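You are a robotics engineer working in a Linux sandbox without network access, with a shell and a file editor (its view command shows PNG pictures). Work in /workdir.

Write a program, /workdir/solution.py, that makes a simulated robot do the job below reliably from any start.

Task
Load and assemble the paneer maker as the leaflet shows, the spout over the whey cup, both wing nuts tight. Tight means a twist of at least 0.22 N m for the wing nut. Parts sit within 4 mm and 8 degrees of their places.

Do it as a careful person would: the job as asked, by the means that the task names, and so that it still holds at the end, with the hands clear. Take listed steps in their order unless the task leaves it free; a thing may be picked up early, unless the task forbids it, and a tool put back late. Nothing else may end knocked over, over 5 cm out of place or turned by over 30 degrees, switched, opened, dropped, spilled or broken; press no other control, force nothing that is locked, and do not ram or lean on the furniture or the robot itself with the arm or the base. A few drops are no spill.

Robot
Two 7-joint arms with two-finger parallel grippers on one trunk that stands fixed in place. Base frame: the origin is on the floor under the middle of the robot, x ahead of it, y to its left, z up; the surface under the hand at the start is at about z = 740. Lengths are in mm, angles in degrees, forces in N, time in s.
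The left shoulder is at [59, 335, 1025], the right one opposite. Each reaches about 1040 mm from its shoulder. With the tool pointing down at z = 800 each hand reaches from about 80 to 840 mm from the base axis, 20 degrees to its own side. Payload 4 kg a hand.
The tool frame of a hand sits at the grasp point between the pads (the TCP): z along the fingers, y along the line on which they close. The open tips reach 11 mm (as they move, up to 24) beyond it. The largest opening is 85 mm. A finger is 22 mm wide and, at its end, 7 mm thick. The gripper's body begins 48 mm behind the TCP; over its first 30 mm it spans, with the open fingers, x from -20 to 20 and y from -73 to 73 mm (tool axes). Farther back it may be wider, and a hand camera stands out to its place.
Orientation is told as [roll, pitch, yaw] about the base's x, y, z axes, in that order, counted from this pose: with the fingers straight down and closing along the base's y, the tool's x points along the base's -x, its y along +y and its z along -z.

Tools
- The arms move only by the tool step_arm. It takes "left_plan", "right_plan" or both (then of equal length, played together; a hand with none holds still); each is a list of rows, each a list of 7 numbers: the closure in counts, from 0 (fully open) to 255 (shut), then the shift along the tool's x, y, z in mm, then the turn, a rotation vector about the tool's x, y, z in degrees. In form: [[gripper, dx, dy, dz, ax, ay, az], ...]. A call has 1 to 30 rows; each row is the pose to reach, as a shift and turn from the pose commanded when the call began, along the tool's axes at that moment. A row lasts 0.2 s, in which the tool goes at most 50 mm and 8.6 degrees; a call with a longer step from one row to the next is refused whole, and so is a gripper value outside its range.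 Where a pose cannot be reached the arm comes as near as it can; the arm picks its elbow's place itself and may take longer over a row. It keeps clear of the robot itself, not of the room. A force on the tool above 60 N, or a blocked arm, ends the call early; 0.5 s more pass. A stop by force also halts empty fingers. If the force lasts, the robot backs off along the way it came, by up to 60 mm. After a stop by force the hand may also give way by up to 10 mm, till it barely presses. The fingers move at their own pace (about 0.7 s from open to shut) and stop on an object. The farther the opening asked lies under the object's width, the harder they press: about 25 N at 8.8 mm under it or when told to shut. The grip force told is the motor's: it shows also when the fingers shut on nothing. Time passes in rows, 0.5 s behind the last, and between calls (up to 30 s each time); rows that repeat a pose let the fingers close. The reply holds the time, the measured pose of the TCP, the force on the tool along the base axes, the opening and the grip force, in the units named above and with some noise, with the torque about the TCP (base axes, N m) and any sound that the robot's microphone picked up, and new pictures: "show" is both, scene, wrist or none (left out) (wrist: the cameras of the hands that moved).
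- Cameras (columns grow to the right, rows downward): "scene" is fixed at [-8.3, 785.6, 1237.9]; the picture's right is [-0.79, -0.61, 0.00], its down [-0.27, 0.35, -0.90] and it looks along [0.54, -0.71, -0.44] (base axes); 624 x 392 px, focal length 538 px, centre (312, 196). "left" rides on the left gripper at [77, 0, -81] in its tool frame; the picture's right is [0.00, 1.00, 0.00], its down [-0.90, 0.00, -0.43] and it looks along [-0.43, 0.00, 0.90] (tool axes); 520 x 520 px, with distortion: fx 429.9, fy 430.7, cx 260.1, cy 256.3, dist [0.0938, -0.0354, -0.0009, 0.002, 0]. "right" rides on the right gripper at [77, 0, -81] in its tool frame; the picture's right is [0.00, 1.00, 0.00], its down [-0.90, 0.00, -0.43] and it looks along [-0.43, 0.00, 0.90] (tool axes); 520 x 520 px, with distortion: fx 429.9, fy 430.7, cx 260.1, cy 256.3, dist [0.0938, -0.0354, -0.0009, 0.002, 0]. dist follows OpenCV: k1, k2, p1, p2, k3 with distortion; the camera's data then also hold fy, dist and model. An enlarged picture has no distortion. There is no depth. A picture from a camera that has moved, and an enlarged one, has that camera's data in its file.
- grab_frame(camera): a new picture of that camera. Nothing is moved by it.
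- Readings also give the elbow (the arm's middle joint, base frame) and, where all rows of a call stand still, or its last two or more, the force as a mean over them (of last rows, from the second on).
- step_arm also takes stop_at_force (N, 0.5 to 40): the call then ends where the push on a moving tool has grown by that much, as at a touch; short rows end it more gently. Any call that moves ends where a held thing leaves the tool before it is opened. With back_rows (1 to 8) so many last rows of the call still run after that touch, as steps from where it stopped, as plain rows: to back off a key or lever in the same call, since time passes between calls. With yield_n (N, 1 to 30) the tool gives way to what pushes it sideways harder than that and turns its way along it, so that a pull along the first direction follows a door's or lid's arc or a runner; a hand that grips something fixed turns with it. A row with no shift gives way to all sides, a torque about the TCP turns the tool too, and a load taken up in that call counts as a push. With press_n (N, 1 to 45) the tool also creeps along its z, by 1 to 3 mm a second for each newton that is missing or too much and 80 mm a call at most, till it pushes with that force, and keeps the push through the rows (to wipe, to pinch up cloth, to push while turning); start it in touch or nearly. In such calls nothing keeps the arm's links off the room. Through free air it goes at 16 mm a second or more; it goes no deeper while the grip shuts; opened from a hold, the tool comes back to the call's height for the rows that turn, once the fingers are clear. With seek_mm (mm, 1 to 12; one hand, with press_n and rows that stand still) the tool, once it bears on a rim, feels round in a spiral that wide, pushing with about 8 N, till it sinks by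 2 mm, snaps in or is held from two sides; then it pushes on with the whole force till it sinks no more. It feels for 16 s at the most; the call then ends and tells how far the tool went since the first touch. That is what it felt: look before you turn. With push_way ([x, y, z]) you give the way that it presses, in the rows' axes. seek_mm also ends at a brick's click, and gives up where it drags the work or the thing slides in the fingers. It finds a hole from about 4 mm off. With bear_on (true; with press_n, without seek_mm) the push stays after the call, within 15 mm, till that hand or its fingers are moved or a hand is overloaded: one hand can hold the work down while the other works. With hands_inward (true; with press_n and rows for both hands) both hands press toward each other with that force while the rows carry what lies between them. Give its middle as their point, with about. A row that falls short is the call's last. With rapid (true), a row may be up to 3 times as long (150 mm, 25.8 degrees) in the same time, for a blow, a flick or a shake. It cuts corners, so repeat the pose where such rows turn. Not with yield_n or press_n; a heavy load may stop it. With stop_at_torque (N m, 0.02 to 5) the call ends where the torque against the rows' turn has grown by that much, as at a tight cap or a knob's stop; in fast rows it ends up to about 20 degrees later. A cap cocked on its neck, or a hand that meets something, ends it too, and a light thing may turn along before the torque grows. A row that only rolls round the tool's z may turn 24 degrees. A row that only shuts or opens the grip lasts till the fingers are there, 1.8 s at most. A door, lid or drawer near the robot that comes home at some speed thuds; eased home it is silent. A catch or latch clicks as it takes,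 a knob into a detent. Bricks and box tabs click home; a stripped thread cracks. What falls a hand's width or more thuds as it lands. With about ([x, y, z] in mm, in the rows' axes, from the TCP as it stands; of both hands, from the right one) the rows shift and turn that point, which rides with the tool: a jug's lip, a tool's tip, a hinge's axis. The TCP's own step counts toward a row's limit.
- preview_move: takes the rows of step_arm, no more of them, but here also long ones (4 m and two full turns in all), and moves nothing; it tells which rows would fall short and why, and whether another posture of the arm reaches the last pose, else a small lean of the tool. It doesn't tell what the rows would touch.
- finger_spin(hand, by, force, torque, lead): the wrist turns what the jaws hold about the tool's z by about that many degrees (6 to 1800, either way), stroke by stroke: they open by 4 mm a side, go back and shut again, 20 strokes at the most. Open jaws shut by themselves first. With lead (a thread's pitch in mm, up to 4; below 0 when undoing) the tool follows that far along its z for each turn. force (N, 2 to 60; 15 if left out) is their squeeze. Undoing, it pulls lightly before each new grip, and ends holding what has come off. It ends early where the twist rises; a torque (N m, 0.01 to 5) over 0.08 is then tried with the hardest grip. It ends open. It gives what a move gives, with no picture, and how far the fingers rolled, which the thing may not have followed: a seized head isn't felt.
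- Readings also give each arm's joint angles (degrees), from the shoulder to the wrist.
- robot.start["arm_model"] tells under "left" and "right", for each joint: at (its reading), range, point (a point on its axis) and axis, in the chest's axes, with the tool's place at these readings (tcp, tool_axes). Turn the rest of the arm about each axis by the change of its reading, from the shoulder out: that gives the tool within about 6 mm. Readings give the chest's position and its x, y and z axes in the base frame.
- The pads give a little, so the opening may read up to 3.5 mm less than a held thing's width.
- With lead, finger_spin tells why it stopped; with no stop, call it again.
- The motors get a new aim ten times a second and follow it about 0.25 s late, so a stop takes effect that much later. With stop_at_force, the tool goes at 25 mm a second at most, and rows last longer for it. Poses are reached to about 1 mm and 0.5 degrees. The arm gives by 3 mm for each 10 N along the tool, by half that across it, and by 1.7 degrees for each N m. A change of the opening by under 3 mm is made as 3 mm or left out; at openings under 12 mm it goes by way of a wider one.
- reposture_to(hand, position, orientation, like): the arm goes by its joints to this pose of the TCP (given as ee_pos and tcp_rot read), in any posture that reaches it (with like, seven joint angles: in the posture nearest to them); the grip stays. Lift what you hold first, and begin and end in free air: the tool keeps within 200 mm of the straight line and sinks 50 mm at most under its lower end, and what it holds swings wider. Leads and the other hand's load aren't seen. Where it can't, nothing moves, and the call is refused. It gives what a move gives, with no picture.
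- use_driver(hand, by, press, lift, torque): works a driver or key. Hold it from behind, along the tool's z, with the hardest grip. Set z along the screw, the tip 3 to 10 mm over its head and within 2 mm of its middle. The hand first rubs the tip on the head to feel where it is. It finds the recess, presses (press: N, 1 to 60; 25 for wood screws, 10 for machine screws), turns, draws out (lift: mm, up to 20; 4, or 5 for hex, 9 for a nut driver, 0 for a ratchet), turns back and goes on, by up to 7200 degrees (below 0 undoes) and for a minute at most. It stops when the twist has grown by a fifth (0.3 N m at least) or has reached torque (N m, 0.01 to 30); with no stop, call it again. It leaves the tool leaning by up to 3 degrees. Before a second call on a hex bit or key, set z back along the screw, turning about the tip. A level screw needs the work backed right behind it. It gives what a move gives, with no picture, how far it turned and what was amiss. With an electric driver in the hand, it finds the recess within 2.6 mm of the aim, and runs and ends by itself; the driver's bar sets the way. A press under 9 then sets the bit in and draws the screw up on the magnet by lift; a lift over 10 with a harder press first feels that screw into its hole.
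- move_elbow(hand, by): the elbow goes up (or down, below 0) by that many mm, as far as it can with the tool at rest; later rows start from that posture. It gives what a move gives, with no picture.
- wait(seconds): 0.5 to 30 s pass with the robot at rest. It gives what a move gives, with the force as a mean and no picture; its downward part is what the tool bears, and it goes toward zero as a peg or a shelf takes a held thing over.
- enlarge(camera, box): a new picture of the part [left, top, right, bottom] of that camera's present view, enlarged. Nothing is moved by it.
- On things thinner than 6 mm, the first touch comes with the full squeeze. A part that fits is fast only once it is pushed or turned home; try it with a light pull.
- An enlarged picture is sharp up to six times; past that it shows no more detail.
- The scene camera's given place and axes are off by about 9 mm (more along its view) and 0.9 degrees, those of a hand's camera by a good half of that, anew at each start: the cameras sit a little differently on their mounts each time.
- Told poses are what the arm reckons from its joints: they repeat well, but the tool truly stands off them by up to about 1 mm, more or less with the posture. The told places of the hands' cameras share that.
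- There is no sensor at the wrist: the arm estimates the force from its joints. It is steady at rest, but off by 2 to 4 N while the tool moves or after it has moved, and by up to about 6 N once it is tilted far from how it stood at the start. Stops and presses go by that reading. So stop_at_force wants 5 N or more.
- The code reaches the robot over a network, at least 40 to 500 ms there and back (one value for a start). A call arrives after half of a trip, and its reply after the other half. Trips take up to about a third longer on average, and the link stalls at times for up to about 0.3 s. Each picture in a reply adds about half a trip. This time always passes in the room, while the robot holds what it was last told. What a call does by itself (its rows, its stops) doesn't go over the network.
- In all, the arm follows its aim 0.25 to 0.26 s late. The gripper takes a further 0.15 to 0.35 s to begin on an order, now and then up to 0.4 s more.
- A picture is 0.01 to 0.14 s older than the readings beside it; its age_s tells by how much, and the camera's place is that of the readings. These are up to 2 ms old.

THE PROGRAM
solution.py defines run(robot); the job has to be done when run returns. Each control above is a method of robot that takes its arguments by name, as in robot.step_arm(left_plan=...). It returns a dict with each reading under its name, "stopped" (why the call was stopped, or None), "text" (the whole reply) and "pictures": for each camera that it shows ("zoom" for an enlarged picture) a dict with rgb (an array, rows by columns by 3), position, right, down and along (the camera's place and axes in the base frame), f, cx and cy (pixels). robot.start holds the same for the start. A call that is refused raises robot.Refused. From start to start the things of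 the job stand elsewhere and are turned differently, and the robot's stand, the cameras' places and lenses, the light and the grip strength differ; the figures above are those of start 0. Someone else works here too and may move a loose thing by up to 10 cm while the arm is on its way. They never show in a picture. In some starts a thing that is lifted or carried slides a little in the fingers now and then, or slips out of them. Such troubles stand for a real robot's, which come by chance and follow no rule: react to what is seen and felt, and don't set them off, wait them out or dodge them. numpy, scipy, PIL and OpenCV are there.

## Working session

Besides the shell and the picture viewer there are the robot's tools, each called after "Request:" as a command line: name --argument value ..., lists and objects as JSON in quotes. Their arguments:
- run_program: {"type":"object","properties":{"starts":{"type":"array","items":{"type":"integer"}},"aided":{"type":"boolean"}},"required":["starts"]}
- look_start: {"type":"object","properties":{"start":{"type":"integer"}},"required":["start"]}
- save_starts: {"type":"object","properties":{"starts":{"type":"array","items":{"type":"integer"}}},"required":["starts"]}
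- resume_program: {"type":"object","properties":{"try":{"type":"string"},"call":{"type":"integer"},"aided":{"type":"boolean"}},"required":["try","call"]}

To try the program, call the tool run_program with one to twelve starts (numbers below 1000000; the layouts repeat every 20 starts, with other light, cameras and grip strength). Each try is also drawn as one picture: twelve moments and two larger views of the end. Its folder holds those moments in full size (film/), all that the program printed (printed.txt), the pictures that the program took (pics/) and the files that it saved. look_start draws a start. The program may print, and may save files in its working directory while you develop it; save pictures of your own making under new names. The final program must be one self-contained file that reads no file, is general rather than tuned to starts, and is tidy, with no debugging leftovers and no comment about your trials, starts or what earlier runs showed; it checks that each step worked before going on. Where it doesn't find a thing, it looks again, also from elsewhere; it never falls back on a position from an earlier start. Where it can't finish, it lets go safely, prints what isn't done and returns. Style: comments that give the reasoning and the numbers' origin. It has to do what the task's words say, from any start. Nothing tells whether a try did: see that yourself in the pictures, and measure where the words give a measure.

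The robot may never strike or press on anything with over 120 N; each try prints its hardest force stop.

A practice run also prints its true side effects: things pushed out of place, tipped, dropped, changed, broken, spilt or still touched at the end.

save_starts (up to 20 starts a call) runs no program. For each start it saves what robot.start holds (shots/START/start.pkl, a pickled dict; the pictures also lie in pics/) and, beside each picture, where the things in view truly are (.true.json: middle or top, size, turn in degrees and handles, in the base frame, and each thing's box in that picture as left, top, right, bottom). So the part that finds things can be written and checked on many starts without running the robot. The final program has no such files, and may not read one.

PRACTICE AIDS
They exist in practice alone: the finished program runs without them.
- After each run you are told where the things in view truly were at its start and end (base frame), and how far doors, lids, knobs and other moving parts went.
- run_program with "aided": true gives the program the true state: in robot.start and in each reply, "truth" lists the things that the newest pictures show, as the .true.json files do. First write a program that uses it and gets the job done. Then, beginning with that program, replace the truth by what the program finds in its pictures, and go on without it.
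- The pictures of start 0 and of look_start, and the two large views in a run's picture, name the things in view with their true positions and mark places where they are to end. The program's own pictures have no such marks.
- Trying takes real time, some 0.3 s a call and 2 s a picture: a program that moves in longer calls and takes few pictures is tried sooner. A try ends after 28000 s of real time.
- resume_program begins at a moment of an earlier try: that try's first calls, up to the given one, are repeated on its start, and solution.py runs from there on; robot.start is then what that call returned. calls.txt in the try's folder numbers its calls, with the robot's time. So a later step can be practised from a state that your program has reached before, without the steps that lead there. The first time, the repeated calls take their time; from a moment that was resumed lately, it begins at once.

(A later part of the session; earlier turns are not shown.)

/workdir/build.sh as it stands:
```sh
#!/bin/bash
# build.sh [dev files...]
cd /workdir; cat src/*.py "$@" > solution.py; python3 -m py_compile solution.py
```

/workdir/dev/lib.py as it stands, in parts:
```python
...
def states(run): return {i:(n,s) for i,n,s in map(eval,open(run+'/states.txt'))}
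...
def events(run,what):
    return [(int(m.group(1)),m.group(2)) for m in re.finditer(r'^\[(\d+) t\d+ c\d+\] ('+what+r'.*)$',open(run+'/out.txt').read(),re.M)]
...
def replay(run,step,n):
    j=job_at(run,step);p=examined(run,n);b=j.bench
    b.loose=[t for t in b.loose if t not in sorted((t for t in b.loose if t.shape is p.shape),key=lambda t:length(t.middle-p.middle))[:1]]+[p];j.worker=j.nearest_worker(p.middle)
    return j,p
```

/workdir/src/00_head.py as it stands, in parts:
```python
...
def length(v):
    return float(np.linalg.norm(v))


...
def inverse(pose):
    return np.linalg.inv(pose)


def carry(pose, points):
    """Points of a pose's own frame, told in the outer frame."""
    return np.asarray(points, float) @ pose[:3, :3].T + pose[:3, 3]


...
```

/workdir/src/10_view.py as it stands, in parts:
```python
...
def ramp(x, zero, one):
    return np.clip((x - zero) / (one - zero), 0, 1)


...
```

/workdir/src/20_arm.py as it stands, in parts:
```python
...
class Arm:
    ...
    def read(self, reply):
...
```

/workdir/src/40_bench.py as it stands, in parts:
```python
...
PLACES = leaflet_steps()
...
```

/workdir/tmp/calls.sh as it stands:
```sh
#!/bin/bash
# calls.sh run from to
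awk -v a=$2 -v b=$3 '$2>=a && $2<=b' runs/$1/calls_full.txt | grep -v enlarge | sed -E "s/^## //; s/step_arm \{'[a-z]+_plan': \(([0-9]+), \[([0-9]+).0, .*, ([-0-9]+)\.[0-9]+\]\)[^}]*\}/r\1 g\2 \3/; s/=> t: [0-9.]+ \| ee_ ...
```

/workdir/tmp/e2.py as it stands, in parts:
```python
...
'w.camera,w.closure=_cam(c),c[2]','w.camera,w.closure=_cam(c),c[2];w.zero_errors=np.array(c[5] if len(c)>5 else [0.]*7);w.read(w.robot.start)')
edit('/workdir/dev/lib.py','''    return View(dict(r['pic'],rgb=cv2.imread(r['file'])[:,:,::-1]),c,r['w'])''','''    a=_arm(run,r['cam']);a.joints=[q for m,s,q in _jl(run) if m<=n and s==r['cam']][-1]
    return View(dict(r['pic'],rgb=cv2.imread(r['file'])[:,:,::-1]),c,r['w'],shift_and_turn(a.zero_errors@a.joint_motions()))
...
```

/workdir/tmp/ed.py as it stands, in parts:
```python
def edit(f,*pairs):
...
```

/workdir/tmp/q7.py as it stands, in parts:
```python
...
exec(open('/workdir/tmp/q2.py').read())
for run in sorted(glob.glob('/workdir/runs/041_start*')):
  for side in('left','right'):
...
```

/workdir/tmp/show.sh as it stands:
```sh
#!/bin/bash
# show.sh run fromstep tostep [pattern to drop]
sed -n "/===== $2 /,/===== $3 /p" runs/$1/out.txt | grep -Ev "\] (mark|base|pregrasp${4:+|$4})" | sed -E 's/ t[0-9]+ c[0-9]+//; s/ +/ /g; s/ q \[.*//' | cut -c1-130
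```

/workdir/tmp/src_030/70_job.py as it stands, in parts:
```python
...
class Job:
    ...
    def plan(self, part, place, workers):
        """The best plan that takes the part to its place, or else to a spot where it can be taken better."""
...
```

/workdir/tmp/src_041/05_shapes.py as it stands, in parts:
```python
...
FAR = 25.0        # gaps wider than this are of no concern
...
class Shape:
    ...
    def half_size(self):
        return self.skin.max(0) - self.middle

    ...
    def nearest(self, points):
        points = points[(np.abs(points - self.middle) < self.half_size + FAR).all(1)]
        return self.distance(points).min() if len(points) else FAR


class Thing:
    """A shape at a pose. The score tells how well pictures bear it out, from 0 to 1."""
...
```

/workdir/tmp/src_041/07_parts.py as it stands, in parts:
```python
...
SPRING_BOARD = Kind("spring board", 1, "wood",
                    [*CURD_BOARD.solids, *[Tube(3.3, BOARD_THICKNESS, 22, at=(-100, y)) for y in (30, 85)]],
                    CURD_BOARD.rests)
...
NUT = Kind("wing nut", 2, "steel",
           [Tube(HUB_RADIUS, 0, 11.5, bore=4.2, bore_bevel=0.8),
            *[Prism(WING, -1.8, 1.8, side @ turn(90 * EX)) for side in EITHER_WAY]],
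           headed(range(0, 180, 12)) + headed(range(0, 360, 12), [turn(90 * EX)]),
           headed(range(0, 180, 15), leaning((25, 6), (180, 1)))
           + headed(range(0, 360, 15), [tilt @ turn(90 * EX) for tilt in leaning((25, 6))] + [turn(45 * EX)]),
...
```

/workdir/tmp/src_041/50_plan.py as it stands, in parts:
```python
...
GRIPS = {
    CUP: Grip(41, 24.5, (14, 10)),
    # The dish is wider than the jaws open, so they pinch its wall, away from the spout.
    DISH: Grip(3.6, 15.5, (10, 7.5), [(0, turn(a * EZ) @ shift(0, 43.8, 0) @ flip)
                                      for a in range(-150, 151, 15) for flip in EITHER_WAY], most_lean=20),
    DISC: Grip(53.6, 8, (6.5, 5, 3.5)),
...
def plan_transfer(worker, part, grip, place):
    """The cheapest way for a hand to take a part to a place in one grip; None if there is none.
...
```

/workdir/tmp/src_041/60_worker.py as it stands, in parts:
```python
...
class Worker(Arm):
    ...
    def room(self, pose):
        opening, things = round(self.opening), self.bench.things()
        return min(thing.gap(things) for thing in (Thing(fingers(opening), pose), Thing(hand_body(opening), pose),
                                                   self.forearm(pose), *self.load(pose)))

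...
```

```bash
cd /workdir && tmp/show.sh 041_start126 11 13 | head -30; tmp/calls.sh 041_start126 466 478; cat tmp/slips.py | head -30
```

```text
[424] step ===== 11 press spring
[428] examine press spring s=0.86 [ 507.7 -433.7 748.1] tilt 90 moved [-0.29 -0.2 0.03] gap -0.1
[428] plan right cost 11.3 direct H [-16.18 0. 24.4 ] lean 75 tilts 15 75 sweep 3.0
[433] grip left 0.0 w 16.5 g 19.1 miss [-0.24 -0.56 -0.44] F [0.2 0.7 2.9]
Trying again: the press spring is not in the fingers.
[448] survey [ 653. -222. 935.]
 press spring s=0.73 [ 650.4 -449.8 762.8] tilt 4 gap -2.7
[452] examine press spring s=0.96 [ 651.4 -449. 764.5] tilt 0 moved [1.02 0.76 1.67] gap -0.5
[452] plan right cost 2.1 direct H [-7.52 0. 36.87] lean 20 tilts 20 20 sweep 6.0
[457] grip left 0.0 w 16.5 g 20.0 miss [-0.31 -0.37 0.33] F [-0.4 2.1 1.9]
[462] hold press spring s=0.95 d [0.39 0.18 0. ] r [0.08 0.06 0.07]
[462] goal s= 0.78 d(tool) [-0.63 -0.34 -0.2 ]
[466] lower (0, 0) left 0.0 of 52.0 miss [-0.16 0.25 0.98] F [-0.9 1.3 3.9] 
[475] inspect press spring s=0.95 off [-0.31 -0.07 0.44] tilt 0.0
[475] step ===== 12 press spring
[487] survey [ 653. -222. 935.]
[499] survey [ 671. -404. 751.]
[511] survey [ 693. -128. 846.]
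[524] survey [665. 175. 745.]
[537] survey [ 672. -554. 753.]
[550] survey [663. 325. 743.]
[563] survey [ 821. -404. 751.]
[576] survey [815. 175. 745.]
Trying again: no press spring is to be seen.
[589] survey [ 653. -222. 935.]
[601] survey [ 670. -404. 751.]
[613] survey [ 693. -128. 846.]
[626] survey [665. 175. 745.]
[639] survey [ 672. -554. 753.]
[654] survey [663. 325. 743.]
466 r5 g234 -0  [756.9 -84.9 938.2] F [-0.9 1.3 3.9] T [-0.01 0.0 -0.06] w 16.5 g 20.0 
467 r1 g192 0  [756.7 -85.2 937.2] F [-0.9 1.3 1.2] T [-0.12 -0.12 -0.18] w 20.9 g 0.1 
468 r11 g192 0  [756.8 -84.7 1021.2] F [0.2 1.6 -0.3] T [-0.02 0.04 -0.22] w 20.9 g 0.1 
469 r3 g192 -5  [732.7 -100.3 1038.5] F [-0.9 0.9 1.2] T [0.04 -0.09 -0.18] w 20.9 g 0.1 
470 r1 g0 0  [732.7 -100.1 1038.0] F [-0.8 1.4 1.0] T [-0.04 -0.07 -0.22] w 85.3 g 0.1 
473 r8 g0 -41  [707.5 -47.0 1024.6] F [-0.5 -0.7 0.5] T [0.17 0.05 0.02] w 85.3 g 0.0 
476 r5 g0 6  [636.1 -135.6 1074.6] F [-1.2 0.7 0.8] T [0.08 -0.16 -0.12] w 85.3 g 0.0 
import re,glob,sys,collections
tot=collections.Counter();lost=collections.Counter()
for d in sorted(sum((glob.glob('/workdir/runs/'+a+'*') for a in sys.argv[1:]),[])):
    C={}
    for l in open(d+'/calls_full.txt'):
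        m=re.search(r"^## (\d+) .*=> t: ([\d.]+) \| ee_pos: \[[^,]*, [^,]*, ([\d.]+)\].*gripper_width: ([\d.]+).*gripper_force: ([-\d.]+)",l)
        if m: C[int(m[1])]=(float(m[2]),float(m[3]),float(m[4]),float(m[5]),'held thing' in l,re.search(r"_plan': \(\d+, \[(\d+)",l))
    out=[];kind=None;k=0
    for l in open(d+'/out.txt'):
        m=re.search(r'examine (.*?) s=',l)
        if m: kind=m[1].split()[-1]
        m=re.search(r'^\[(\d+) .*hold .* d \[(.*?)\] r \[(.*?)\]',l)
        if m:
            a=[float(x) for x in m[2].split()];r=[float(x) for x in m[3].split()]
            if abs(a[2])>1 or abs(r[1])>5 and kind!='nut': out.append('#%d %s slid %.0f/%.0f°'%(k,kind,a[2],r[1]))
        m=re.search(r'^\[(\d+) .*grip left',l)
        if m:
            n=int(m[1]);tot[kind]+=1;k+=1
            for i in sorted(x for x in C if x>n):
                if C[i][5] and C[i][5][1]!=C[n][5][1]: break
                if C[i][4] or C[i][3]<.45: out.append('#%d %s LOST +%.0fs z%.0f w%.1f'%(k,kind,C[i][0]-C[n][0],C[i][1],C[n][2]));lost[kind]+=1;break
    print(d[14:],'; '.join(out))
print({k:'%d/%d'%(lost[k],tot[k]) for k in tot})
```

```bash
cd /workdir && ls runs/041_start134 | grep -v '^d[0-9]' ; ls runs | tail -25; cat runs/041_start134/printed.txt | head; tmp/calls.sh 041_start134 636 640 200; tmp/calls.sh 041_start126 433 437 200; python3 tmp/slips.py 029 030 034 041
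```

```text
calls.txt
calls_full.txt
film
film.png
out.txt
pics
printed.txt
solution.py
states.txt
views.pkl
030_start77
030_start78
031_start75
032_start55
033_start63
034_start80
034_start81
034_start84
034_start87
034_start88
034_start90
034_start91
034_start93
034_start94
034_start99
041_start102
041_start106
041_start108
041_start126
041_start129
041_start131
041_start134
041_start175
041_start84
041_start90
20 retries; Stopped, as the wing nut could not be fitted. Not done: fitting a wing nut, tightening a wing nut, tightening a wing nut.
636 r1 g169 0  [434.9 -313.0 775.8] F [-2.5 3.3 0.3] T [-0.54 -0.03 -0.24] w 39.6 g 34.2 
637 r6 g169 -0  [434.8 -312.2 817.8] F [-2.1 3.6 -1.7] T [-0.26 -0.02 -0.21] w 39.6 g 34.0 
638 r23 g169 -111  [435.9 -312.5 921.7] F [-1.5 3.3 0.4] T [-0.45 0.1 -0.18] w 29.2 g 0.0 stopped in row 4 (right hand) the held thing left the tool; the commanded pose is now the measured one
639 r7 g169 3  [360.8 -350.6 1073.1] F [-1.4 1.5 0.2] T [-0.18 -0.27 0.05] w 29.2 g 0.0 heard thud
640 r1 g0 0  [360.8 -350.6 1073.0] F [-1.9 1.5 0.3] T [-0.18 -0.33 0.06] w 84.8 g 0.1 
433 r1 g234 0  [514.3 -432.4 767.1] F [0.2 0.7 2.9] T [0.06 -0.15 0.07] w 16.5 g 19.1 
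434 r6 g234 0  [514.7 -432.2 810.2] F [-1.9 0.4 -1.6] T [0.11 -0.23 -0.05] w 16.5 g 18.9 
435 r21 g234 -70  [655.1 -234.0 950.4] F [-0.7 0.9 0.8] T [-0.04 -0.19 -0.13] w 8.1 g 0.0 heard thud stopped in row 14 (right hand) the held thing left the tool; the commanded pose is now the measured
436 r5 g234 -14  [635.3 -252.2 1084.5] F [-1.3 1.7 2.3] T [-0.17 -0.18 -0.18] w 8.1 g 0.2 heard thud thud
437 r1 g0 0  [635.4 -252.2 1084.2] F [-1.4 1.7 2.3] T [-0.19 -0.18 -0.18] w 85.3 g 0.0 
029_start41 #2 dish slid 1/-0°; #4 curd slid 1/4°; #19 nut slid 5/-12°; #20 nut LOST +4s z890 w11.2; #21 nut LOST +2s z815 w11.9; #22 nut LOST +18s z987 w38.9
029_start44 
029_start45 #3 disc slid 1/-0°; #4 curd LOST +1s z786 w44.9; #4 curd slid 9/3°; #18 nut slid -2/8°
029_start46 #7 curd slid -0/8°; #10 follower slid 2/5°; #15 spring LOST +4s z922 w17.3; #19 nut slid 2/1°
029_start47 #6 curd LOST +1s z790 w46.1
029_start52 #3 disc slid 5/-1°; #5 curd slid 2/2°; #7 curd LOST +1s z781 w47.5
029_start55 #2 dish slid 2/-0°; #3 disc slid 1/-0°; #6 curd LOST +1s z778 w47.2; #16 nut slid 2/6°; #18 nut LOST +2s z818 w11.2
029_start56 #16 nut slid 1/18°; #18 nut slid -3/13°
029_start57 #6 curd slid -1/5°; #16 nut slid 12/13°; #17 nut slid 2/6°
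029_start58 #2 dish LOST +5s z1020 w4.2; #4 disc LOST +5s z888 w52.4; #11 bar slid 1/-0°; #20 nut slid 8/8°; #21 nut slid 8/20°; #21 nut slid -4/11°; #22 nut slid 2/-1°; #24 nut slid 4/0°
030_start62 #6 curd slid 0/6°
030_start63 #3 disc slid 1/-0°; #4 curd LOST +1s z780 w46.8; #10 seat LOST +4s z941 w24.3; #17 nut slid 2/-5°; #18 nut LOST +5s z994 w39.6; #20 nut slid 3/-15°
030_start64 #4 curd LOST +6s z924 w47.1; #4 curd slid 6/1°; #8 follower slid 2/-1°; #11 seat LOST +4s z942 w25.7
030_start65 #2 dish slid 2/-1°; #4 curd slid 1/2°; #5 disc slid 1/-0°
030_start66 #1 cup LOST +2s z816 w39.6; #8 curd LOST +1s z798 w47.5
030_start69 #9 bar slid -1/1°
030_start70 #2 dish slid 2/-1°
030_start75 #2 dish slid 5/2°; #3 disc LOST +10s z849 w52.5
030_start77 #2 dish slid 3/-3°; #7 curd LOST +1s z784 w46.7; #16 washer slid -2/-22°
030_start78 #2 dish slid 4/10°; #15 washer LOST +5s z960 w21.2; #16 washer LOST +1s z797 w22.8; #18 washer LOST +10s z982 w21.2
034_start80 #16 nut slid 1/-12°
034_start81 #4 curd LOST +1s z806 w48.0
034_start84 #2 cup slid -1/-10°; #4 cup LOST +2s z827 w40.6
034_start87 #11 seat slid 3/1°
034_start88 #7 hoop slid 11/-0°; #17 nut slid -1/3°
034_start90 
034_start91 #6 curd LOST +1s z780 w41.7; #16 nut slid -1/25°
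034_start93 #2 dish LOST +2s z816 w4.9; #4 disc slid 1/0°; #7 curd slid 3/3°; #8 hoop slid 3/-0°; #17 nut LOST +5s z890 w18.1
034_start94 #6 curd LOST +1s z800 w48.0; #11 seat slid 3/1°; #12 seat slid 2/1°
034_start99 
041_start102 #6 curd slid 0/6°
041_start106 #3 disc slid 2/-0°; #4 curd LOST +1s z798 w47.9; #4 curd slid 6/-15°; #11 seat slid 2/1°; #16 nut slid 3/-3°; #18 nut slid -2/3°
041_start108 #7 hoop LOST +4s z899 w60.8; #20 nut LOST +8s z890 w18.0; #23 nut slid 2/1°
041_start126 #8 follower slid 1/2°; #13 spring LOST +5s z950 w16.5
041_start129 #9 bar LOST +4s z925 w32.0
041_start131 #4 curd slid 2/2°; #16 nut slid -3/10°; #17 nut slid 8/6°; #20 nut LOST +11s z880 w17.7
041_start134 #6 curd slid 2/2°; #8 curd slid 1/2°; #10 follower slid 3/0°; #17 washer slid 4/6°; #18 nut LOST +4s z890 w18.4; #20 nut LOST +4s z922 w39.6
041_start175 #2 dish slid 1/-1°
041_start84 #9 bar slid 1/-0°
041_start90 #2 dish slid 2/-1°; #5 disc slid 1/-0°; #18 nut slid 3/3°
{'cup': '2/42', 'dish': '2/43', 'disc': '2/76', 'curd': '12/81', 'hoop': '1/37', 'follower': '0/36', 'bar': '1/40', 'seat': '2/76', 'spring': '2/73', 'washer': '3/85', 'nut': '10/144'}
```

```bash
cd /workdir && ls runs/041_start134/d06[5-9]* runs/041_start134/d070* && python3 - <<'EOF'
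import cv2,numpy as np
a=cv2.imread('/workdir/runs/041_start134/d0655_examine.jpg');b=cv2.imread('/workdir/runs/041_start134/d0704_examine.jpg');c=cv2.imread('/workdir/runs/041_start134/d0688_survey.jpg')
print(a.shape,b.shape,c.shape)
w=c.shape[1]//10
c=np.hstack([c[:,:w],c[:,5*w:6*w]])
cv2.imwrite('/workdir/tmp/m.png',np.vstack([cv2.resize(np.hstack([a,b]),(1200,300)),cv2.resize(c,(1200,600))]))
EOF
```

```text
runs/041_start134/d0651_survey.jpg
runs/041_start134/d0655_examine.jpg
runs/041_start134/d0658_pregrasp.jpg
runs/041_start134/d0665_goal.jpg
runs/041_start134/d0665_hold.jpg
runs/041_start134/d0676_base.jpg
runs/041_start134/d0676_inspect.jpg
runs/041_start134/d0688_survey.jpg
runs/041_start134/d0700_survey.jpg
runs/041_start134/d0704_examine.jpg
(520, 1040, 3) (520, 1040, 3) (520, 5200, 3)
```

View /workdir/tmp/m.png

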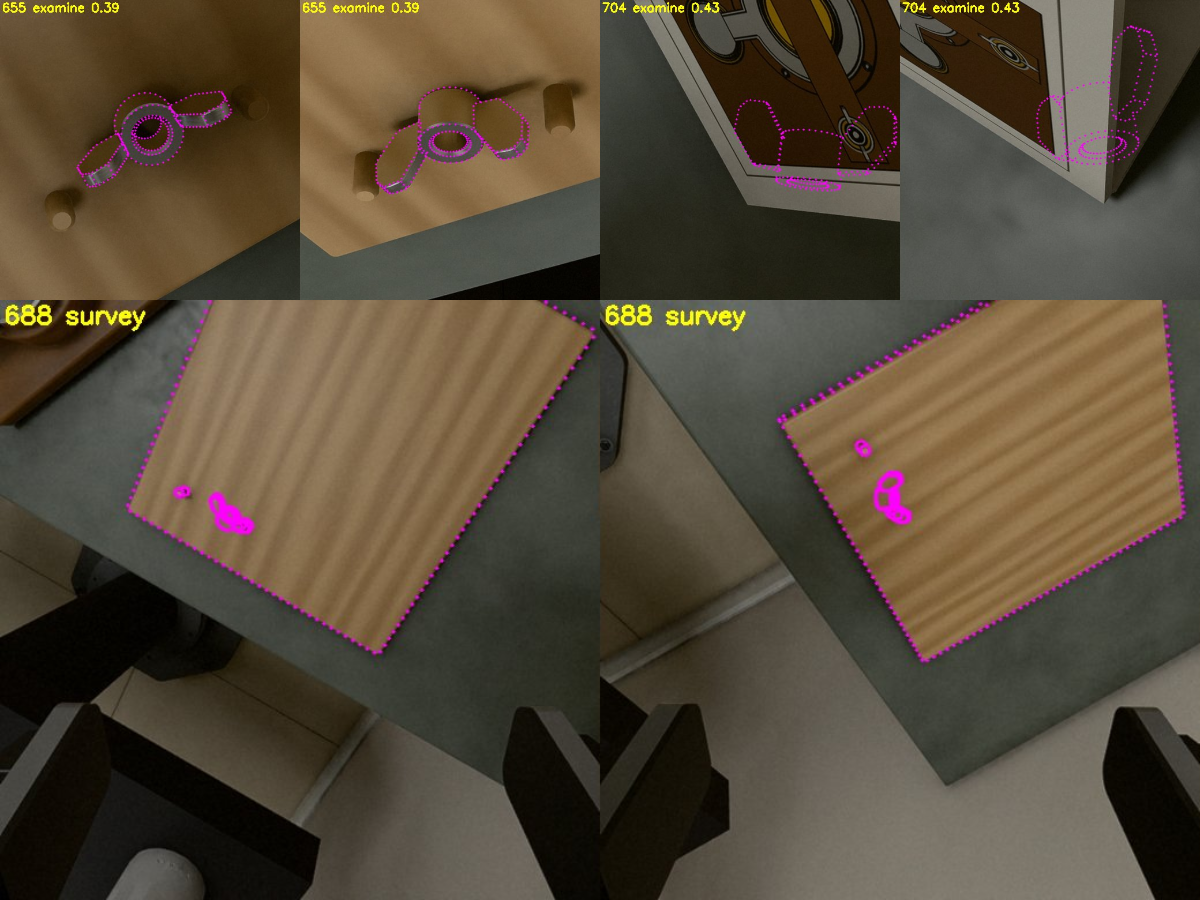

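```bash
cd /workdir && export OMP_NUM_THREADS=1 OPENBLAS_NUM_THREADS=1; cat > tmp/r1.py <<'EOF'
exec(open('/workdir/dev/lib.py').read())
for run in sorted(glob.glob('/workdir/runs/041_start*'))[:7]:
    S=states(run)
    for n,l in events(run,'plan'):
        if 'ASIDE side13' not in l: continue
        step=max(i for i in S if S[i][0]<n)
        if step<15 or n not in [m for m,_ in events(run,'examine')]: continue
        j,p=replay(run,step,n);t=time.time()
        try: P=j.plan(p,PLACES[step],j.workers)
        except Setback: print('none');continue
        t=time.time()-t
        if not P.place: print('anyhow');continue
        laid=Thing(NUT,P.release@inverse(P.style))
        on=min(filter(None,[plan_transfer(w,laid,GRIPS[NUT],PLACES[step]) for w in j.workers]),key=lambda p:p.cost)
        print(run.split('start')[1],n,'cost %.1f onward %.1f'%(P.cost,on.cost),carry(inverse(j.bench.boards[1].pose),laid.middle).round(),'%.1fs'%t,flush=True)
EOF
python3 tmp/r1.py
```

```text
102 476 cost 4.2 onward 11.2 [-126.   90.   18.] 5.3s
106 496 cost 0.7 onward 8.8 [-126.   90.   18.] 4.9s
106 568 cost 1.5 onward 9.6 [-126.   -0.   18.] 4.4s
108 484 cost 1.3 onward 13.0 [-90. 111.  18.] 6.5s
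108 544 cost 5.5 onward 13.5 [-126.   90.   18.] 5.0s
108 587 cost 3.6 onward 13.5 [-126.   90.   18.] 5.0s
129 508 cost 3.7 onward 9.3 [-126.   45.   18.] 4.9s
129 581 cost 1.3 onward 13.1 [-45. 111.  18.] 6.1s
131 505 cost 4.7 onward 10.2 [-126.   45.   18.] 5.1s
131 548 cost 9.2 onward 9.7 [-126.   45.   18.] 6.2s
131 574 cost 1.1 onward 11.6 [-90. 111.  18.] 7.0s
134 590 cost 1.8 onward 10.2 [-126.   45.   18.] 5.9s
134 614 cost 1.8 onward 10.2 [-126.   45.   18.] 5.4s
```

```bash
cd /workdir && export OMP_NUM_THREADS=1 OPENBLAS_NUM_THREADS=1; cat > tmp/e4.py <<'EOF'
import sys
sys.path.insert(0,'/workdir/tmp'); from ed import edit
edit('40_bench',('    def on_table(self, points):','    def floors'),'''    def from_edge(self, points):
        """How far points are from the table's front edge, which is 55 mm before the spring board."""
        return carry(inverse(self.boards[1].pose), points)[..., 0] + SPRING_BOARD.half_size[0] + 55

    def on_table(self, points):
        return self.from_edge(points) > 0

''',
'''        """Places at those poses that leave room round a part: the roomy ones first, and of those the nearest."""
''','''        """Places at those poses that leave room round a part: the roomy ones first, and of those the nearest,
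        unless a part could easily fall off the table there."""
''',
'''        return sorted((spot for spot in spots if room[spot] > 8),
                      key=lambda spot: length(spot.pose[:3, 3] - near) + 300 * ramp(room[spot], FAR, 8))''',
'''        return sorted((spot for spot in spots if room[spot] > 8),
                      key=lambda spot: (length(spot.pose[:3, 3] - near) + 300 * ramp(room[spot], FAR, 8)
                                        + 150 * ramp(self.from_edge(spot.pose[:3, 3]), 190, 60)))''')
EOF
python3 tmp/e4.py; python3 tmp/r1.py
```

```text
102 476 cost 2.2 onward 11.2 [  0. 111.  18.] 5.7s
106 496 cost 0.9 onward 13.8 [  0. 111.  18.] 5.2s
106 568 cost 1.3 onward 11.3 [  0. 111.  18.] 4.7s
108 484 cost 1.3 onward 9.6 [   0. -111.   18.] 7.2s
108 544 cost 3.2 onward 12.2 [   0. -111.   18.] 4.9s
108 587 cost 1.2 onward 11.4 [ 90. 111.  18.] 5.2s
129 508 cost 1.6 onward 13.1 [ 45. 111.  18.] 6.9s
129 581 cost 1.0 onward 12.4 [  0. 111.  18.] 5.6s
131 505 cost 2.7 onward 10.4 [  0. 111.  18.] 5.1s
131 548 cost 1.2 onward 10.0 [  0. 111.  18.] 6.0s
131 574 cost 1.2 onward 10.3 [  0. 111.  18.] 6.4s
134 590 cost 0.8 onward 11.1 [  0. 111.  18.] 6.2s
134 614 cost 0.8 onward 11.1 [  0. 111.  18.] 5.9s
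```

```bash
cd /workdir && ./build.sh dev/rec.py dev/tr.py && grep -n "advance" solution.py
```

```text
(no output)
```

Request:
run_program --starts '[175,134,203,205,207,212,216,217,218,219]'

```text
start 175: the program ran to its end; ended at 1814 s after 868 calls; force stops 0; side effects: none; picture: runs/042_start175/film.png
truly, at the start (base frame, mm): paneer maker base middle [597.0, 6.0, 846.0], turned -15.0 degrees; drip dish middle [707.0, 342.0, 758.0], turned -94.0 degrees; whey cup middle [589.0, -381.0, 762.0], turned 166.0 degrees; drain disc middle [469.0, 406.0, 754.0], turned -29.0 degrees; cake of curd middle [564.0, 410.0, 758.0], turned 126.0 degrees; drain disc middle [433.0, 209.0, 754.0], turned -31.0 degrees; cake of curd middle [545.0, 294.0, 758.0], turned -92.0 degrees; cheese hoop middle [666.0, 234.0, 781.0], turned -96.0 degrees; follower middle [538.0, 221.0, 768.0], turned 107.0 degrees; press bar middle [709.0, -389.0, 757.0], turned 127.0 degrees; spring seat middle [505.0, -233.0, 754.0], turned -38.0 degrees; press spring middle [549.0, -244.0, 765.0], turned 159.0 degrees; thick washer middle [617.0, -227.0, 752.0], turned 122.0 degrees; spring seat middle [540.0, -310.0, 754.0], turned 105.0 degrees; press spring middle [516.0, -364.0, 765.0], turned 72.0 degrees; thick washer middle [589.0, -274.0, 752.0], turned -88.0 degrees
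truly, at the end (base frame, mm): paneer maker base middle [597.0, 6.0, 846.0], turned -15.0 degrees; drip dish middle [601.0, 19.0, 798.0], turned -15.0 degrees; whey cup middle [582.0, -50.0, 774.0], turned -133.0 degrees; drain disc middle [604.0, 30.0, 822.0], turned -87.0 degrees; cake of curd middle [603.0, 29.0, 810.0], turned 50.0 degrees; drain disc middle [604.0, 30.0, 798.0], turned -81.0 degrees; cake of curd middle [603.0, 30.0, 834.0], turned 173.0 degrees; cheese hoop middle [604.0, 31.0, 825.0], turned -131.0 degrees; follower middle [604.0, 31.0, 860.0], turned 78.0 degrees; press bar middle [603.0, 31.0, 886.0], turned 165.0 degrees; spring seat middle [527.0, 51.0, 897.0], turned -13.0 degrees; press spring middle [681.0, 10.0, 916.0], turned 120.0 degrees; thick washer middle [526.0, 51.0, 933.0], turned 149.0 degrees; spring seat middle [681.0, 9.0, 897.0], turned 61.0 degrees; press spring middle [526.0, 51.0, 916.0], turned 104.0 degrees; thick washer middle [681.0, 9.0, 933.0], turned -111.0 degrees
1 retries; The paneer maker is loaded and assembled, and both wing nuts are tight.

start 134: the program ran to its end; ended at 1599 s after 849 calls; force stops 0; side effects: none; picture: runs/042_start134/film.png
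truly, at the start (base frame, mm): paneer maker base middle [577.0, 16.0, 846.0], turned 149.0 degrees; drip dish middle [703.0, 452.0, 755.0], turned 149.0 degrees; whey cup middle [413.0, -170.0, 758.0], turned 108.0 degrees; drain disc middle [571.0, 212.0, 754.0], turned -56.0 degrees; cake of curd middle [537.0, 424.0, 758.0], turned 33.0 degrees; drain disc middle [469.0, 346.0, 754.0], turned -101.0 degrees; cake of curd middle [547.0, 331.0, 758.0], turned -101.0 degrees; cheese hoop middle [684.0, 272.0, 781.0], turned 110.0 degrees; follower middle [458.0, 229.0, 768.0], turned -106.0 degrees; press bar middle [662.0, -260.0, 757.0], turned -90.0 degrees; spring seat middle [520.0, -166.0, 754.0], turned 149.0 degrees; press spring middle [412.0, -291.0, 755.0], turned -131.0 degrees; thick washer middle [413.0, -235.0, 742.0], turned 34.0 degrees; spring seat middle [545.0, -232.0, 754.0], turned -23.0 degrees; press spring middle [615.0, -194.0, 765.0], turned -86.0 degrees; thick washer middle [713.0, -180.0, 749.0], turned 93.0 degrees
truly, at the end (base frame, mm): paneer maker base middle [577.0, 16.0, 846.0], turned 149.0 degrees; drip dish middle [569.0, 5.0, 798.0], turned 149.0 degrees; whey cup middle [607.0, 66.0, 774.0], turned 141.0 degrees; drain disc middle [564.0, -5.0, 822.0], turned -103.0 degrees; cake of curd middle [564.0, -5.0, 834.0], turned -42.0 degrees; drain disc middle [564.0, -5.0, 798.0], turned 71.0 degrees; cake of curd middle [564.0, -5.0, 810.0], turned 175.0 degrees; cheese hoop middle [564.0, -5.0, 825.0], turned 56.0 degrees; follower middle [564.0, -5.0, 860.0], turned -149.0 degrees; press bar middle [565.0, -5.0, 886.0], turned 149.0 degrees; spring seat middle [632.0, -46.0, 897.0], turned -165.0 degrees; press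 spring middle [496.0, 36.0, 916.0], turned -165.0 degrees; thick washer middle [496.0, 36.0, 933.0], turned -2.0 degrees; spring seat middle [496.0, 36.0, 897.0], turned 0.0 degrees; press spring middle [632.0, -47.0, 916.0], turned -83.0 degrees; thick washer middle [632.0, -46.0, 933.0], turned 152.0 degrees
3 retries; The paneer maker is loaded and assembled, and both wing nuts are tight.

start 203: the program ran to its end; ended at 1462 s after 807 calls; force stops 0; side effects: none; picture: runs/042_start203/film.png
truly, at the start (base frame, mm): paneer maker base middle [562.0, -78.0, 846.0], turned -75.0 degrees; drip dish middle [698.0, 312.0, 758.0], turned -9.0 degrees; whey cup middle [553.0, -334.0, 762.0], turned 123.0 degrees; drain disc middle [479.0, 109.0, 753.0], turned -138.0 degrees; cake of curd middle [556.0, 335.0, 758.0], turned 175.0 degrees; drain disc middle [486.0, 202.0, 754.0], turned -45.0 degrees; cake of curd middle [462.0, 337.0, 754.0], turned -29.0 degrees; cheese hoop middle [731.0, 141.0, 781.0], turned -9.0 degrees; follower middle [567.0, 129.0, 768.0], turned 90.0 degrees; press bar middle [712.0, -360.0, 757.0], turned -90.0 degrees; spring seat middle [555.0, -276.0, 754.0], turned 162.0 degrees; press spring middle [468.0, -374.0, 755.0], turned 5.0 degrees; thick washer middle [631.0, -305.0, 752.0], turned 29.0 degrees; spring seat middle [762.0, -412.0, 751.0], turned 150.0 degrees; press spring middle [460.0, -440.0, 755.0], turned 101.0 degrees; thick washer middle [658.0, -379.0, 752.0], turned 159.0 degrees
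truly, at the end (base frame, mm): paneer maker base middle [562.0, -78.0, 846.0], turned -75.0 degrees; drip dish middle [576.0, -74.0, 798.0], turned -75.0 degrees; whey cup middle [506.0, -93.0, 774.0], turned 142.0 degrees; drain disc middle [587.0, -70.0, 822.0], turned 144.0 degrees; cake of curd middle [587.0, -71.0, 810.0], turned 156.0 degrees; drain disc middle [586.0, -70.0, 798.0], turned -46.0 degrees; cake of curd middle [587.0, -71.0, 834.0], turned -145.0 degrees; cheese hoop middle [587.0, -70.0, 825.0], turned -27.0 degrees; follower middle [586.0, -70.0, 860.0], turned 73.0 degrees; press bar middle [587.0, -72.0, 886.0], turned 105.0 degrees; spring seat middle [607.0, -149.0, 897.0], turned 171.0 degrees; press spring middle [567.0, 6.0, 916.0], turned 97.0 degrees; thick washer middle [607.0, -148.0, 933.0], turned 37.0 degrees; spring seat middle [566.0, 6.0, 897.0], turned -121.0 degrees; thick washer middle [567.0, 6.0, 933.0], turned -164.0 degrees; wing nut middle [566.0, 6.0, 946.0], turned 177.0 degrees
0 retries; The paneer maker is loaded and assembled, and both wing nuts are tight.

start 205: the program ran to its end; ended at 1899 s after 1005 calls; force stops 0; side effects: none; picture: runs/042_start205/film.png
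truly, at the start (base frame, mm): paneer maker base middle [525.0, -13.0, 846.0], turned -82.0 degrees; drip dish middle [663.0, 349.0, 757.0], turned -84.0 degrees; whey cup middle [489.0, -401.0, 762.0], turned 140.0 degrees; drain disc middle [674.0, 247.0, 750.0], turned 151.0 degrees; cake of curd middle [420.0, 389.0, 758.0], turned -33.0 degrees; drain disc middle [545.0, 413.0, 750.0], turned 128.0 degrees; cake of curd middle [497.0, 268.0, 758.0], turned -90.0 degrees; cheese hoop middle [592.0, 184.0, 781.0], turned 93.0 degrees; follower middle [360.0, 169.0, 764.0], turned 79.0 degrees; press bar middle [612.0, -254.0, 757.0], turned -76.0 degrees; press spring middle [457.0, -350.0, 765.0], turned -4.0 degrees; thick washer middle [474.0, -242.0, 752.0], turned 111.0 degrees; spring seat middle [577.0, -399.0, 754.0], turned -38.0 degrees; press spring middle [544.0, -290.0, 765.0], turned 141.0 degrees; thick washer middle [517.0, -226.0, 752.0], turned -13.0 degrees; wing nut middle [378.0, -385.0, 758.0], turned -107.0 degrees
truly, at the end (base frame, mm): paneer maker base middle [526.0, -12.0, 846.0], turned -82.0 degrees; drip dish middle [538.0, -10.0, 798.0], turned -81.0 degrees; whey cup middle [467.0, -21.0, 774.0], turned 164.0 degrees; drain disc middle [551.0, -7.0, 822.0], turned 103.0 degrees; cake of curd middle [550.0, -7.0, 810.0], turned 141.0 degrees; cheese hoop middle [550.0, -7.0, 825.0], turned 75.0 degrees; follower middle [551.0, -7.0, 860.0], turned 27.0 degrees; press bar middle [550.0, -8.0, 886.0], turned 98.0 degrees; spring seat middle [539.0, 70.0, 897.0], turned -80.0 degrees; press spring middle [562.0, -87.0, 916.0], turned 22.0 degrees; spring seat middle [562.0, -88.0, 897.0], turned 174.0 degrees; press spring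 middle [539.0, 70.0, 916.0], turned -153.0 degrees; thick washer middle [539.0, 70.0, 933.0], turned 98.0 degrees; wing nut middle [562.0, -88.0, 946.0], turned 154.0 degrees; wing nut middle [539.0, 71.0, 946.0], turned 150.0 degrees; spring board middle [517.0, -310.0, 751.0], turned -90.0 degrees
7 retries; The paneer maker is loaded and assembled, and both wing nuts are tight.

start 207: the program ran to its end; ended at 1700 s after 926 calls; force stops 0; side effects: none; picture: runs/042_start207/film.png
truly, at the start (base frame, mm): paneer maker base middle [654.0, 106.0, 846.0], turned 89.0 degrees; drip dish middle [605.0, 502.0, 758.0], turned 16.0 degrees; whey cup middle [642.0, -259.0, 762.0], turned 5.0 degrees; drain disc middle [477.0, 493.0, 751.0], turned 14.0 degrees; cake of curd middle [478.0, 393.0, 755.0], turned -108.0 degrees; drain disc middle [497.0, 265.0, 754.0], turned 134.0 degrees; cake of curd middle [611.0, 394.0, 758.0], turned -88.0 degrees; cheese hoop middle [744.0, 329.0, 781.0], turned -36.0 degrees; follower middle [613.0, 284.0, 768.0], turned 90.0 degrees; press bar middle [730.0, -163.0, 757.0], turned -71.0 degrees; spring seat middle [487.0, -121.0, 754.0], turned 40.0 degrees; press spring middle [488.0, -282.0, 765.0], turned 120.0 degrees; thick washer middle [759.0, -297.0, 751.0], turned 44.0 degrees; spring seat middle [650.0, -195.0, 754.0], turned -154.0 degrees; press spring middle [609.0, -190.0, 765.0], turned -97.0 degrees; thick washer middle [462.0, -208.0, 742.0], turned -9.0 degrees
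truly, at the end (base frame, mm): paneer maker base middle [653.0, 106.0, 846.0], turned 89.0 degrees; drip dish middle [639.0, 107.0, 798.0], turned 91.0 degrees; whey cup middle [712.0, 105.0, 774.0], turned 53.0 degrees; cake of curd middle [628.0, 106.0, 834.0], turned -174.0 degrees; drain disc middle [628.0, 107.0, 798.0], turned 155.0 degrees; cake of curd middle [627.0, 107.0, 810.0], turned -54.0 degrees; cheese hoop middle [627.0, 107.0, 825.0], turned -73.0 degrees; follower middle [627.0, 108.0, 860.0], turned 67.0 degrees; press bar middle [629.0, 106.0, 886.0], turned 89.0 degrees; spring seat middle [626.0, 27.0, 897.0], turned 178.0 degrees; press spring middle [630.0, 187.0, 916.0], turned -123.0 degrees; thick washer middle [627.0, 26.0, 933.0], turned 109.0 degrees; spring seat middle [630.0, 187.0, 897.0], turned 114.0 degrees; press spring middle [627.0, 27.0, 916.0], turned 148.0 degrees; thick washer middle [630.0, 186.0, 933.0], turned -17.0 degrees; wing nut middle [627.0, 27.0, 946.0], turned 169.0 degrees
1 retries; The paneer maker is loaded and assembled, and both wing nuts are tight.

start 212: the program ran to its end; ended at 182 s after 68 calls; force stops 0; side effects: none; picture: runs/042_start212/film.png
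truly, at the start (base frame, mm): paneer maker base middle [687.0, -13.0, 846.0], turned -87.0 degrees; drip dish middle [816.0, 376.0, 758.0], turned -142.0 degrees; whey cup middle [729.0, -380.0, 762.0], turned 9.0 degrees; drain disc middle [567.0, 397.0, 754.0], turned 92.0 degrees; cake of curd middle [679.0, 351.0, 758.0], turned -99.0 degrees; drain disc middle [550.0, 255.0, 754.0], turned 53.0 degrees; cake of curd middle [670.0, 152.0, 758.0], turned -124.0 degrees; cheese hoop middle [691.0, 234.0, 781.0], turned 167.0 degrees; follower middle [528.0, 146.0, 763.0], turned 148.0 degrees; press bar middle [784.0, -240.0, 757.0], turned 69.0 degrees; spring seat middle [513.0, -401.0, 744.0], turned -43.0 degrees; press spring middle [642.0, -303.0, 765.0], turned -74.0 degrees; thick washer middle [664.0, -221.0, 752.0], turned 55.0 degrees; spring seat middle [518.0, -256.0, 750.0], turned -71.0 degrees; press spring middle [622.0, -266.0, 765.0], turned -58.0 degrees; thick washer middle [604.0, -219.0, 752.0], turned 66.0 degrees
truly, at the end (base frame, mm): paneer maker base middle [687.0, -13.0, 846.0], turned -87.0 degrees; drip dish middle [816.0, 376.0, 758.0], turned -142.0 degrees; whey cup middle [729.0, -380.0, 762.0], turned 9.0 degrees; drain disc middle [567.0, 397.0, 754.0], turned 92.0 degrees; cake of curd middle [679.0, 351.0, 758.0], turned -99.0 degrees; drain disc middle [550.0, 255.0, 754.0], turned 53.0 degrees; cake of curd middle [670.0, 152.0, 758.0], turned -124.0 degrees; cheese hoop middle [691.0, 234.0, 781.0], turned 167.0 degrees; follower middle [528.0, 146.0, 763.0], turned 148.0 degrees; press bar middle [784.0, -240.0, 757.0], turned 69.0 degrees; spring seat middle [513.0, -401.0, 744.0], turned -43.0 degrees; press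 spring middle [642.0, -303.0, 765.0], turned -74.0 degrees; thick washer middle [664.0, -221.0, 752.0], turned 55.0 degrees; spring seat middle [518.0, -256.0, 750.0], turned -71.0 degrees; press spring middle [622.0, -266.0, 765.0], turned -58.0 degrees; thick washer middle [604.0, -219.0, 752.0], turned 66.0 degrees
0 retries; Stopped, as the elbow would touch the wall. Not done: fitting a whey cup, fitting a drip dish, fitting a drain disc, fitting a cake of curd, fitting a

start 216: the program ran to its end; ended at 1766 s after 899 calls; force stops 0; side effects: none; picture: runs/042_start216/film.png
truly, at the start (base frame, mm): paneer maker base middle [571.0, 59.0, 846.0], turned 164.0 degrees; drip dish middle [712.0, 487.0, 758.0], turned -166.0 degrees; whey cup middle [569.0, -280.0, 762.0], turned -159.0 degrees; drain disc middle [426.0, 260.0, 752.0], turned 152.0 degrees; cake of curd middle [594.0, 480.0, 758.0], turned 32.0 degrees; drain disc middle [410.0, 508.0, 744.0], turned 170.0 degrees; cake of curd middle [684.0, 316.0, 758.0], turned -151.0 degrees; cheese hoop middle [511.0, 469.0, 781.0], turned 174.0 degrees; follower middle [457.0, 344.0, 768.0], turned -110.0 degrees; press bar middle [662.0, -210.0, 757.0], turned -90.0 degrees; spring seat middle [411.0, -290.0, 744.0], turned 67.0 degrees; press spring middle [603.0, -155.0, 765.0], turned -18.0 degrees; thick washer middle [539.0, -191.0, 752.0], turned -109.0 degrees; spring seat middle [712.0, -278.0, 751.0], turned -77.0 degrees; press spring middle [501.0, -188.0, 765.0], turned -86.0 degrees; thick washer middle [504.0, -248.0, 752.0], turned 159.0 degrees
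truly, at the end (base frame, mm): paneer maker base middle [571.0, 59.0, 846.0], turned 164.0 degrees; drip dish middle [567.0, 45.0, 798.0], turned 164.0 degrees; whey cup middle [587.0, 114.0, 774.0], turned -123.0 degrees; drain disc middle [564.0, 34.0, 798.0], turned 128.0 degrees; cake of curd middle [563.0, 34.0, 834.0], turned -34.0 degrees; drain disc middle [564.0, 34.0, 822.0], turned 99.0 degrees; cake of curd middle [564.0, 34.0, 810.0], turned 133.0 degrees; cheese hoop middle [565.0, 35.0, 825.0], turned 107.0 degrees; follower middle [564.0, 34.0, 860.0], turned -157.0 degrees; press bar middle [563.0, 35.0, 886.0], turned 164.0 degrees; spring seat middle [487.0, 57.0, 897.0], turned 35.0 degrees; press spring middle [640.0, 13.0, 916.0], turned -142.0 degrees; spring seat middle [640.0, 12.0, 897.0], turned -31.0 degrees; press spring middle [487.0, 57.0, 916.0], turned -65.0 degrees; thick washer middle [640.0, 13.0, 933.0], turned 49.0 degrees; wing nut middle [641.0, 13.0, 946.0], turned 163.0 degrees
2 retries; The paneer maker is loaded and assembled, and both wing nuts are tight.

start 217: the program ran to its end; ended at 1621 s after 897 calls; force stops 0; side effects: none; picture: runs/042_start217/film.png
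truly, at the start (base frame, mm): paneer maker base middle [481.0, -33.0, 846.0], turned 98.0 degrees; drip dish middle [632.0, 392.0, 757.0], turned 33.0 degrees; whey cup middle [534.0, -361.0, 762.0], turned 120.0 degrees; drain disc middle [394.0, 325.0, 751.0], turned -114.0 degrees; cake of curd middle [396.0, 140.0, 754.0], turned 148.0 degrees; drain disc middle [489.0, 350.0, 754.0], turned 36.0 degrees; cake of curd middle [528.0, 254.0, 758.0], turned -88.0 degrees; cheese hoop middle [647.0, 215.0, 781.0], turned -31.0 degrees; follower middle [550.0, 180.0, 768.0], turned 175.0 degrees; press bar middle [658.0, -350.0, 757.0], turned -131.0 degrees; spring seat middle [447.0, -336.0, 754.0], turned 0.0 degrees; press spring middle [364.0, -352.0, 755.0], turned 104.0 degrees; thick washer middle [570.0, -217.0, 752.0], turned 166.0 degrees; spring seat middle [373.0, -267.0, 752.0], turned 92.0 degrees; press spring middle [608.0, -227.0, 765.0], turned -67.0 degrees; thick washer middle [444.0, -282.0, 752.0], turned -180.0 degrees
truly, at the end (base frame, mm): paneer maker base middle [481.0, -33.0, 846.0], turned 98.0 degrees; drip dish middle [468.0, -36.0, 798.0], turned 97.0 degrees; whey cup middle [538.0, -24.0, 774.0], turned 157.0 degrees; drain disc middle [457.0, -36.0, 822.0], turned -80.0 degrees; cake of curd middle [457.0, -36.0, 834.0], turned -142.0 degrees; drain disc middle [457.0, -36.0, 798.0], turned 6.0 degrees; cake of curd middle [456.0, -36.0, 810.0], turned 173.0 degrees; cheese hoop middle [456.0, -36.0, 825.0], turned -69.0 degrees; follower middle [456.0, -36.0, 860.0], turned 156.0 degrees; press bar middle [456.0, -36.0, 886.0], turned -82.0 degrees; spring seat middle [446.0, 43.0, 897.0], turned 7.0 degrees; thick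 washer middle [446.0, 43.0, 933.0], turned -160.0 degrees; spring seat middle [467.0, -115.0, 897.0], turned 10.0 degrees; press spring middle [467.0, -116.0, 916.0], turned -46.0 degrees; thick washer middle [467.0, -115.0, 933.0], turned -160.0 degrees; wing nut middle [467.0, -115.0, 946.0], turned 113.0 degrees
2 retries; The paneer maker is loaded and assembled, and both wing nuts are tight.

start 218: the program ran to its end; ended at 1690 s after 935 calls; force stops 0; side effects: none; picture: runs/042_start218/film.png
truly, at the start (base frame, mm): paneer maker base middle [661.0, -63.0, 846.0], turned -1.0 degrees; drip dish middle [776.0, 313.0, 758.0], turned -164.0 degrees; whey cup middle [641.0, -433.0, 762.0], turned -92.0 degrees; drain disc middle [542.0, 229.0, 754.0], turned -112.0 degrees; cake of curd middle [643.0, 272.0, 758.0], turned -83.0 degrees; drain disc middle [520.0, 111.0, 750.0], turned 132.0 degrees; cake of curd middle [652.0, 191.0, 758.0], turned -83.0 degrees; cheese hoop middle [792.0, 147.0, 781.0], turned -52.0 degrees; follower middle [622.0, 105.0, 768.0], turned -83.0 degrees; press bar middle [799.0, -447.0, 756.0], turned 54.0 degrees; spring seat middle [801.0, -283.0, 752.0], turned 54.0 degrees; press spring middle [526.0, -442.0, 765.0], turned -172.0 degrees; thick washer middle [683.0, -279.0, 752.0], turned -92.0 degrees; spring seat middle [618.0, -293.0, 754.0], turned -123.0 degrees; press spring middle [525.0, -321.0, 765.0], turned -107.0 degrees; thick washer middle [677.0, -367.0, 752.0], turned -107.0 degrees
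truly, at the end (base frame, mm): paneer maker base middle [659.0, -62.0, 846.0], turned -2.0 degrees; drip dish middle [660.0, -48.0, 798.0], turned -2.0 degrees; whey cup middle [657.0, -121.0, 774.0], turned -16.0 degrees; drain disc middle [660.0, -37.0, 798.0], turned -158.0 degrees; cake of curd middle [660.0, -37.0, 810.0], turned -126.0 degrees; drain disc middle [661.0, -37.0, 822.0], turned -12.0 degrees; cake of curd middle [661.0, -38.0, 834.0], turned 123.0 degrees; cheese hoop middle [660.0, -38.0, 825.0], turned -72.0 degrees; follower middle [660.0, -38.0, 860.0], turned -98.0 degrees; press bar middle [661.0, -37.0, 886.0], turned -2.0 degrees; spring seat middle [581.0, -34.0, 897.0], turned 145.0 degrees; press spring middle [580.0, -34.0, 916.0], turned -130.0 degrees; thick washer middle [580.0, -33.0, 933.0], turned -67.0 degrees; spring seat middle [740.0, -40.0, 897.0], turned -47.0 degrees; press spring middle [740.0, -41.0, 916.0], turned -163.0 degrees; thick washer middle [739.0, -40.0, 933.0], turned -50.0 degrees
5 retries; The paneer maker is loaded and assembled, and both wing nuts are tight.

start 219: the program ran to its end; ended at 1568 s after 799 calls; force stops 0; side effects: none; picture: runs/042_start219/film.png
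truly, at the start (base frame, mm): paneer maker base middle [538.0, -50.0, 846.0], turned 83.0 degrees; drip dish middle [608.0, 388.0, 758.0], turned -14.0 degrees; whey cup middle [505.0, -329.0, 762.0], turned -173.0 degrees; drain disc middle [411.0, 361.0, 754.0], turned 139.0 degrees; cake of curd middle [372.0, 134.0, 755.0], turned 31.0 degrees; drain disc middle [404.0, 280.0, 754.0], turned 9.0 degrees; cake of curd middle [659.0, 240.0, 756.0], turned 128.0 degrees; cheese hoop middle [599.0, 141.0, 778.0], turned 3.0 degrees; follower middle [502.0, 220.0, 768.0], turned 18.0 degrees; press bar middle [663.0, -397.0, 756.0], turned -106.0 degrees; spring seat middle [518.0, -388.0, 754.0], turned -161.0 degrees; press spring middle [542.0, -230.0, 765.0], turned -133.0 degrees; thick washer middle [561.0, -352.0, 752.0], turned -174.0 degrees; spring seat middle [363.0, -390.0, 744.0], turned -6.0 degrees; press spring middle [366.0, -218.0, 755.0], turned -159.0 degrees; thick washer middle [443.0, -287.0, 752.0], turned 154.0 degrees
truly, at the end (base frame, mm): paneer maker base middle [538.0, -50.0, 846.0], turned 83.0 degrees; drip dish middle [524.0, -49.0, 798.0], turned 83.0 degrees; whey cup middle [596.0, -57.0, 774.0], turned -146.0 degrees; drain disc middle [515.0, -47.0, 822.0], turned 78.0 degrees; cake of curd middle [514.0, -48.0, 834.0], turned 8.0 degrees; drain disc middle [514.0, -48.0, 798.0], turned 65.0 degrees; cake of curd middle [515.0, -47.0, 810.0], turned 83.0 degrees; cheese hoop middle [514.0, -47.0, 825.0], turned -11.0 degrees; follower middle [515.0, -46.0, 860.0], turned -2.0 degrees; press bar middle [514.0, -48.0, 886.0], turned -97.0 degrees; spring seat middle [523.0, 33.0, 897.0], turned -118.0 degrees; press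 spring middle [523.0, 33.0, 916.0], turned -89.0 degrees; thick washer middle [523.0, 33.0, 933.0], turned -133.0 degrees; spring seat middle [504.0, -127.0, 897.0], turned 17.0 degrees; press spring middle [504.0, -126.0, 916.0], turned -154.0 degrees; thick washer middle [504.0, -126.0, 933.0], turned 174.0 degrees
2 retries; The paneer maker is loaded and assembled, and both wing nuts are tight.
```

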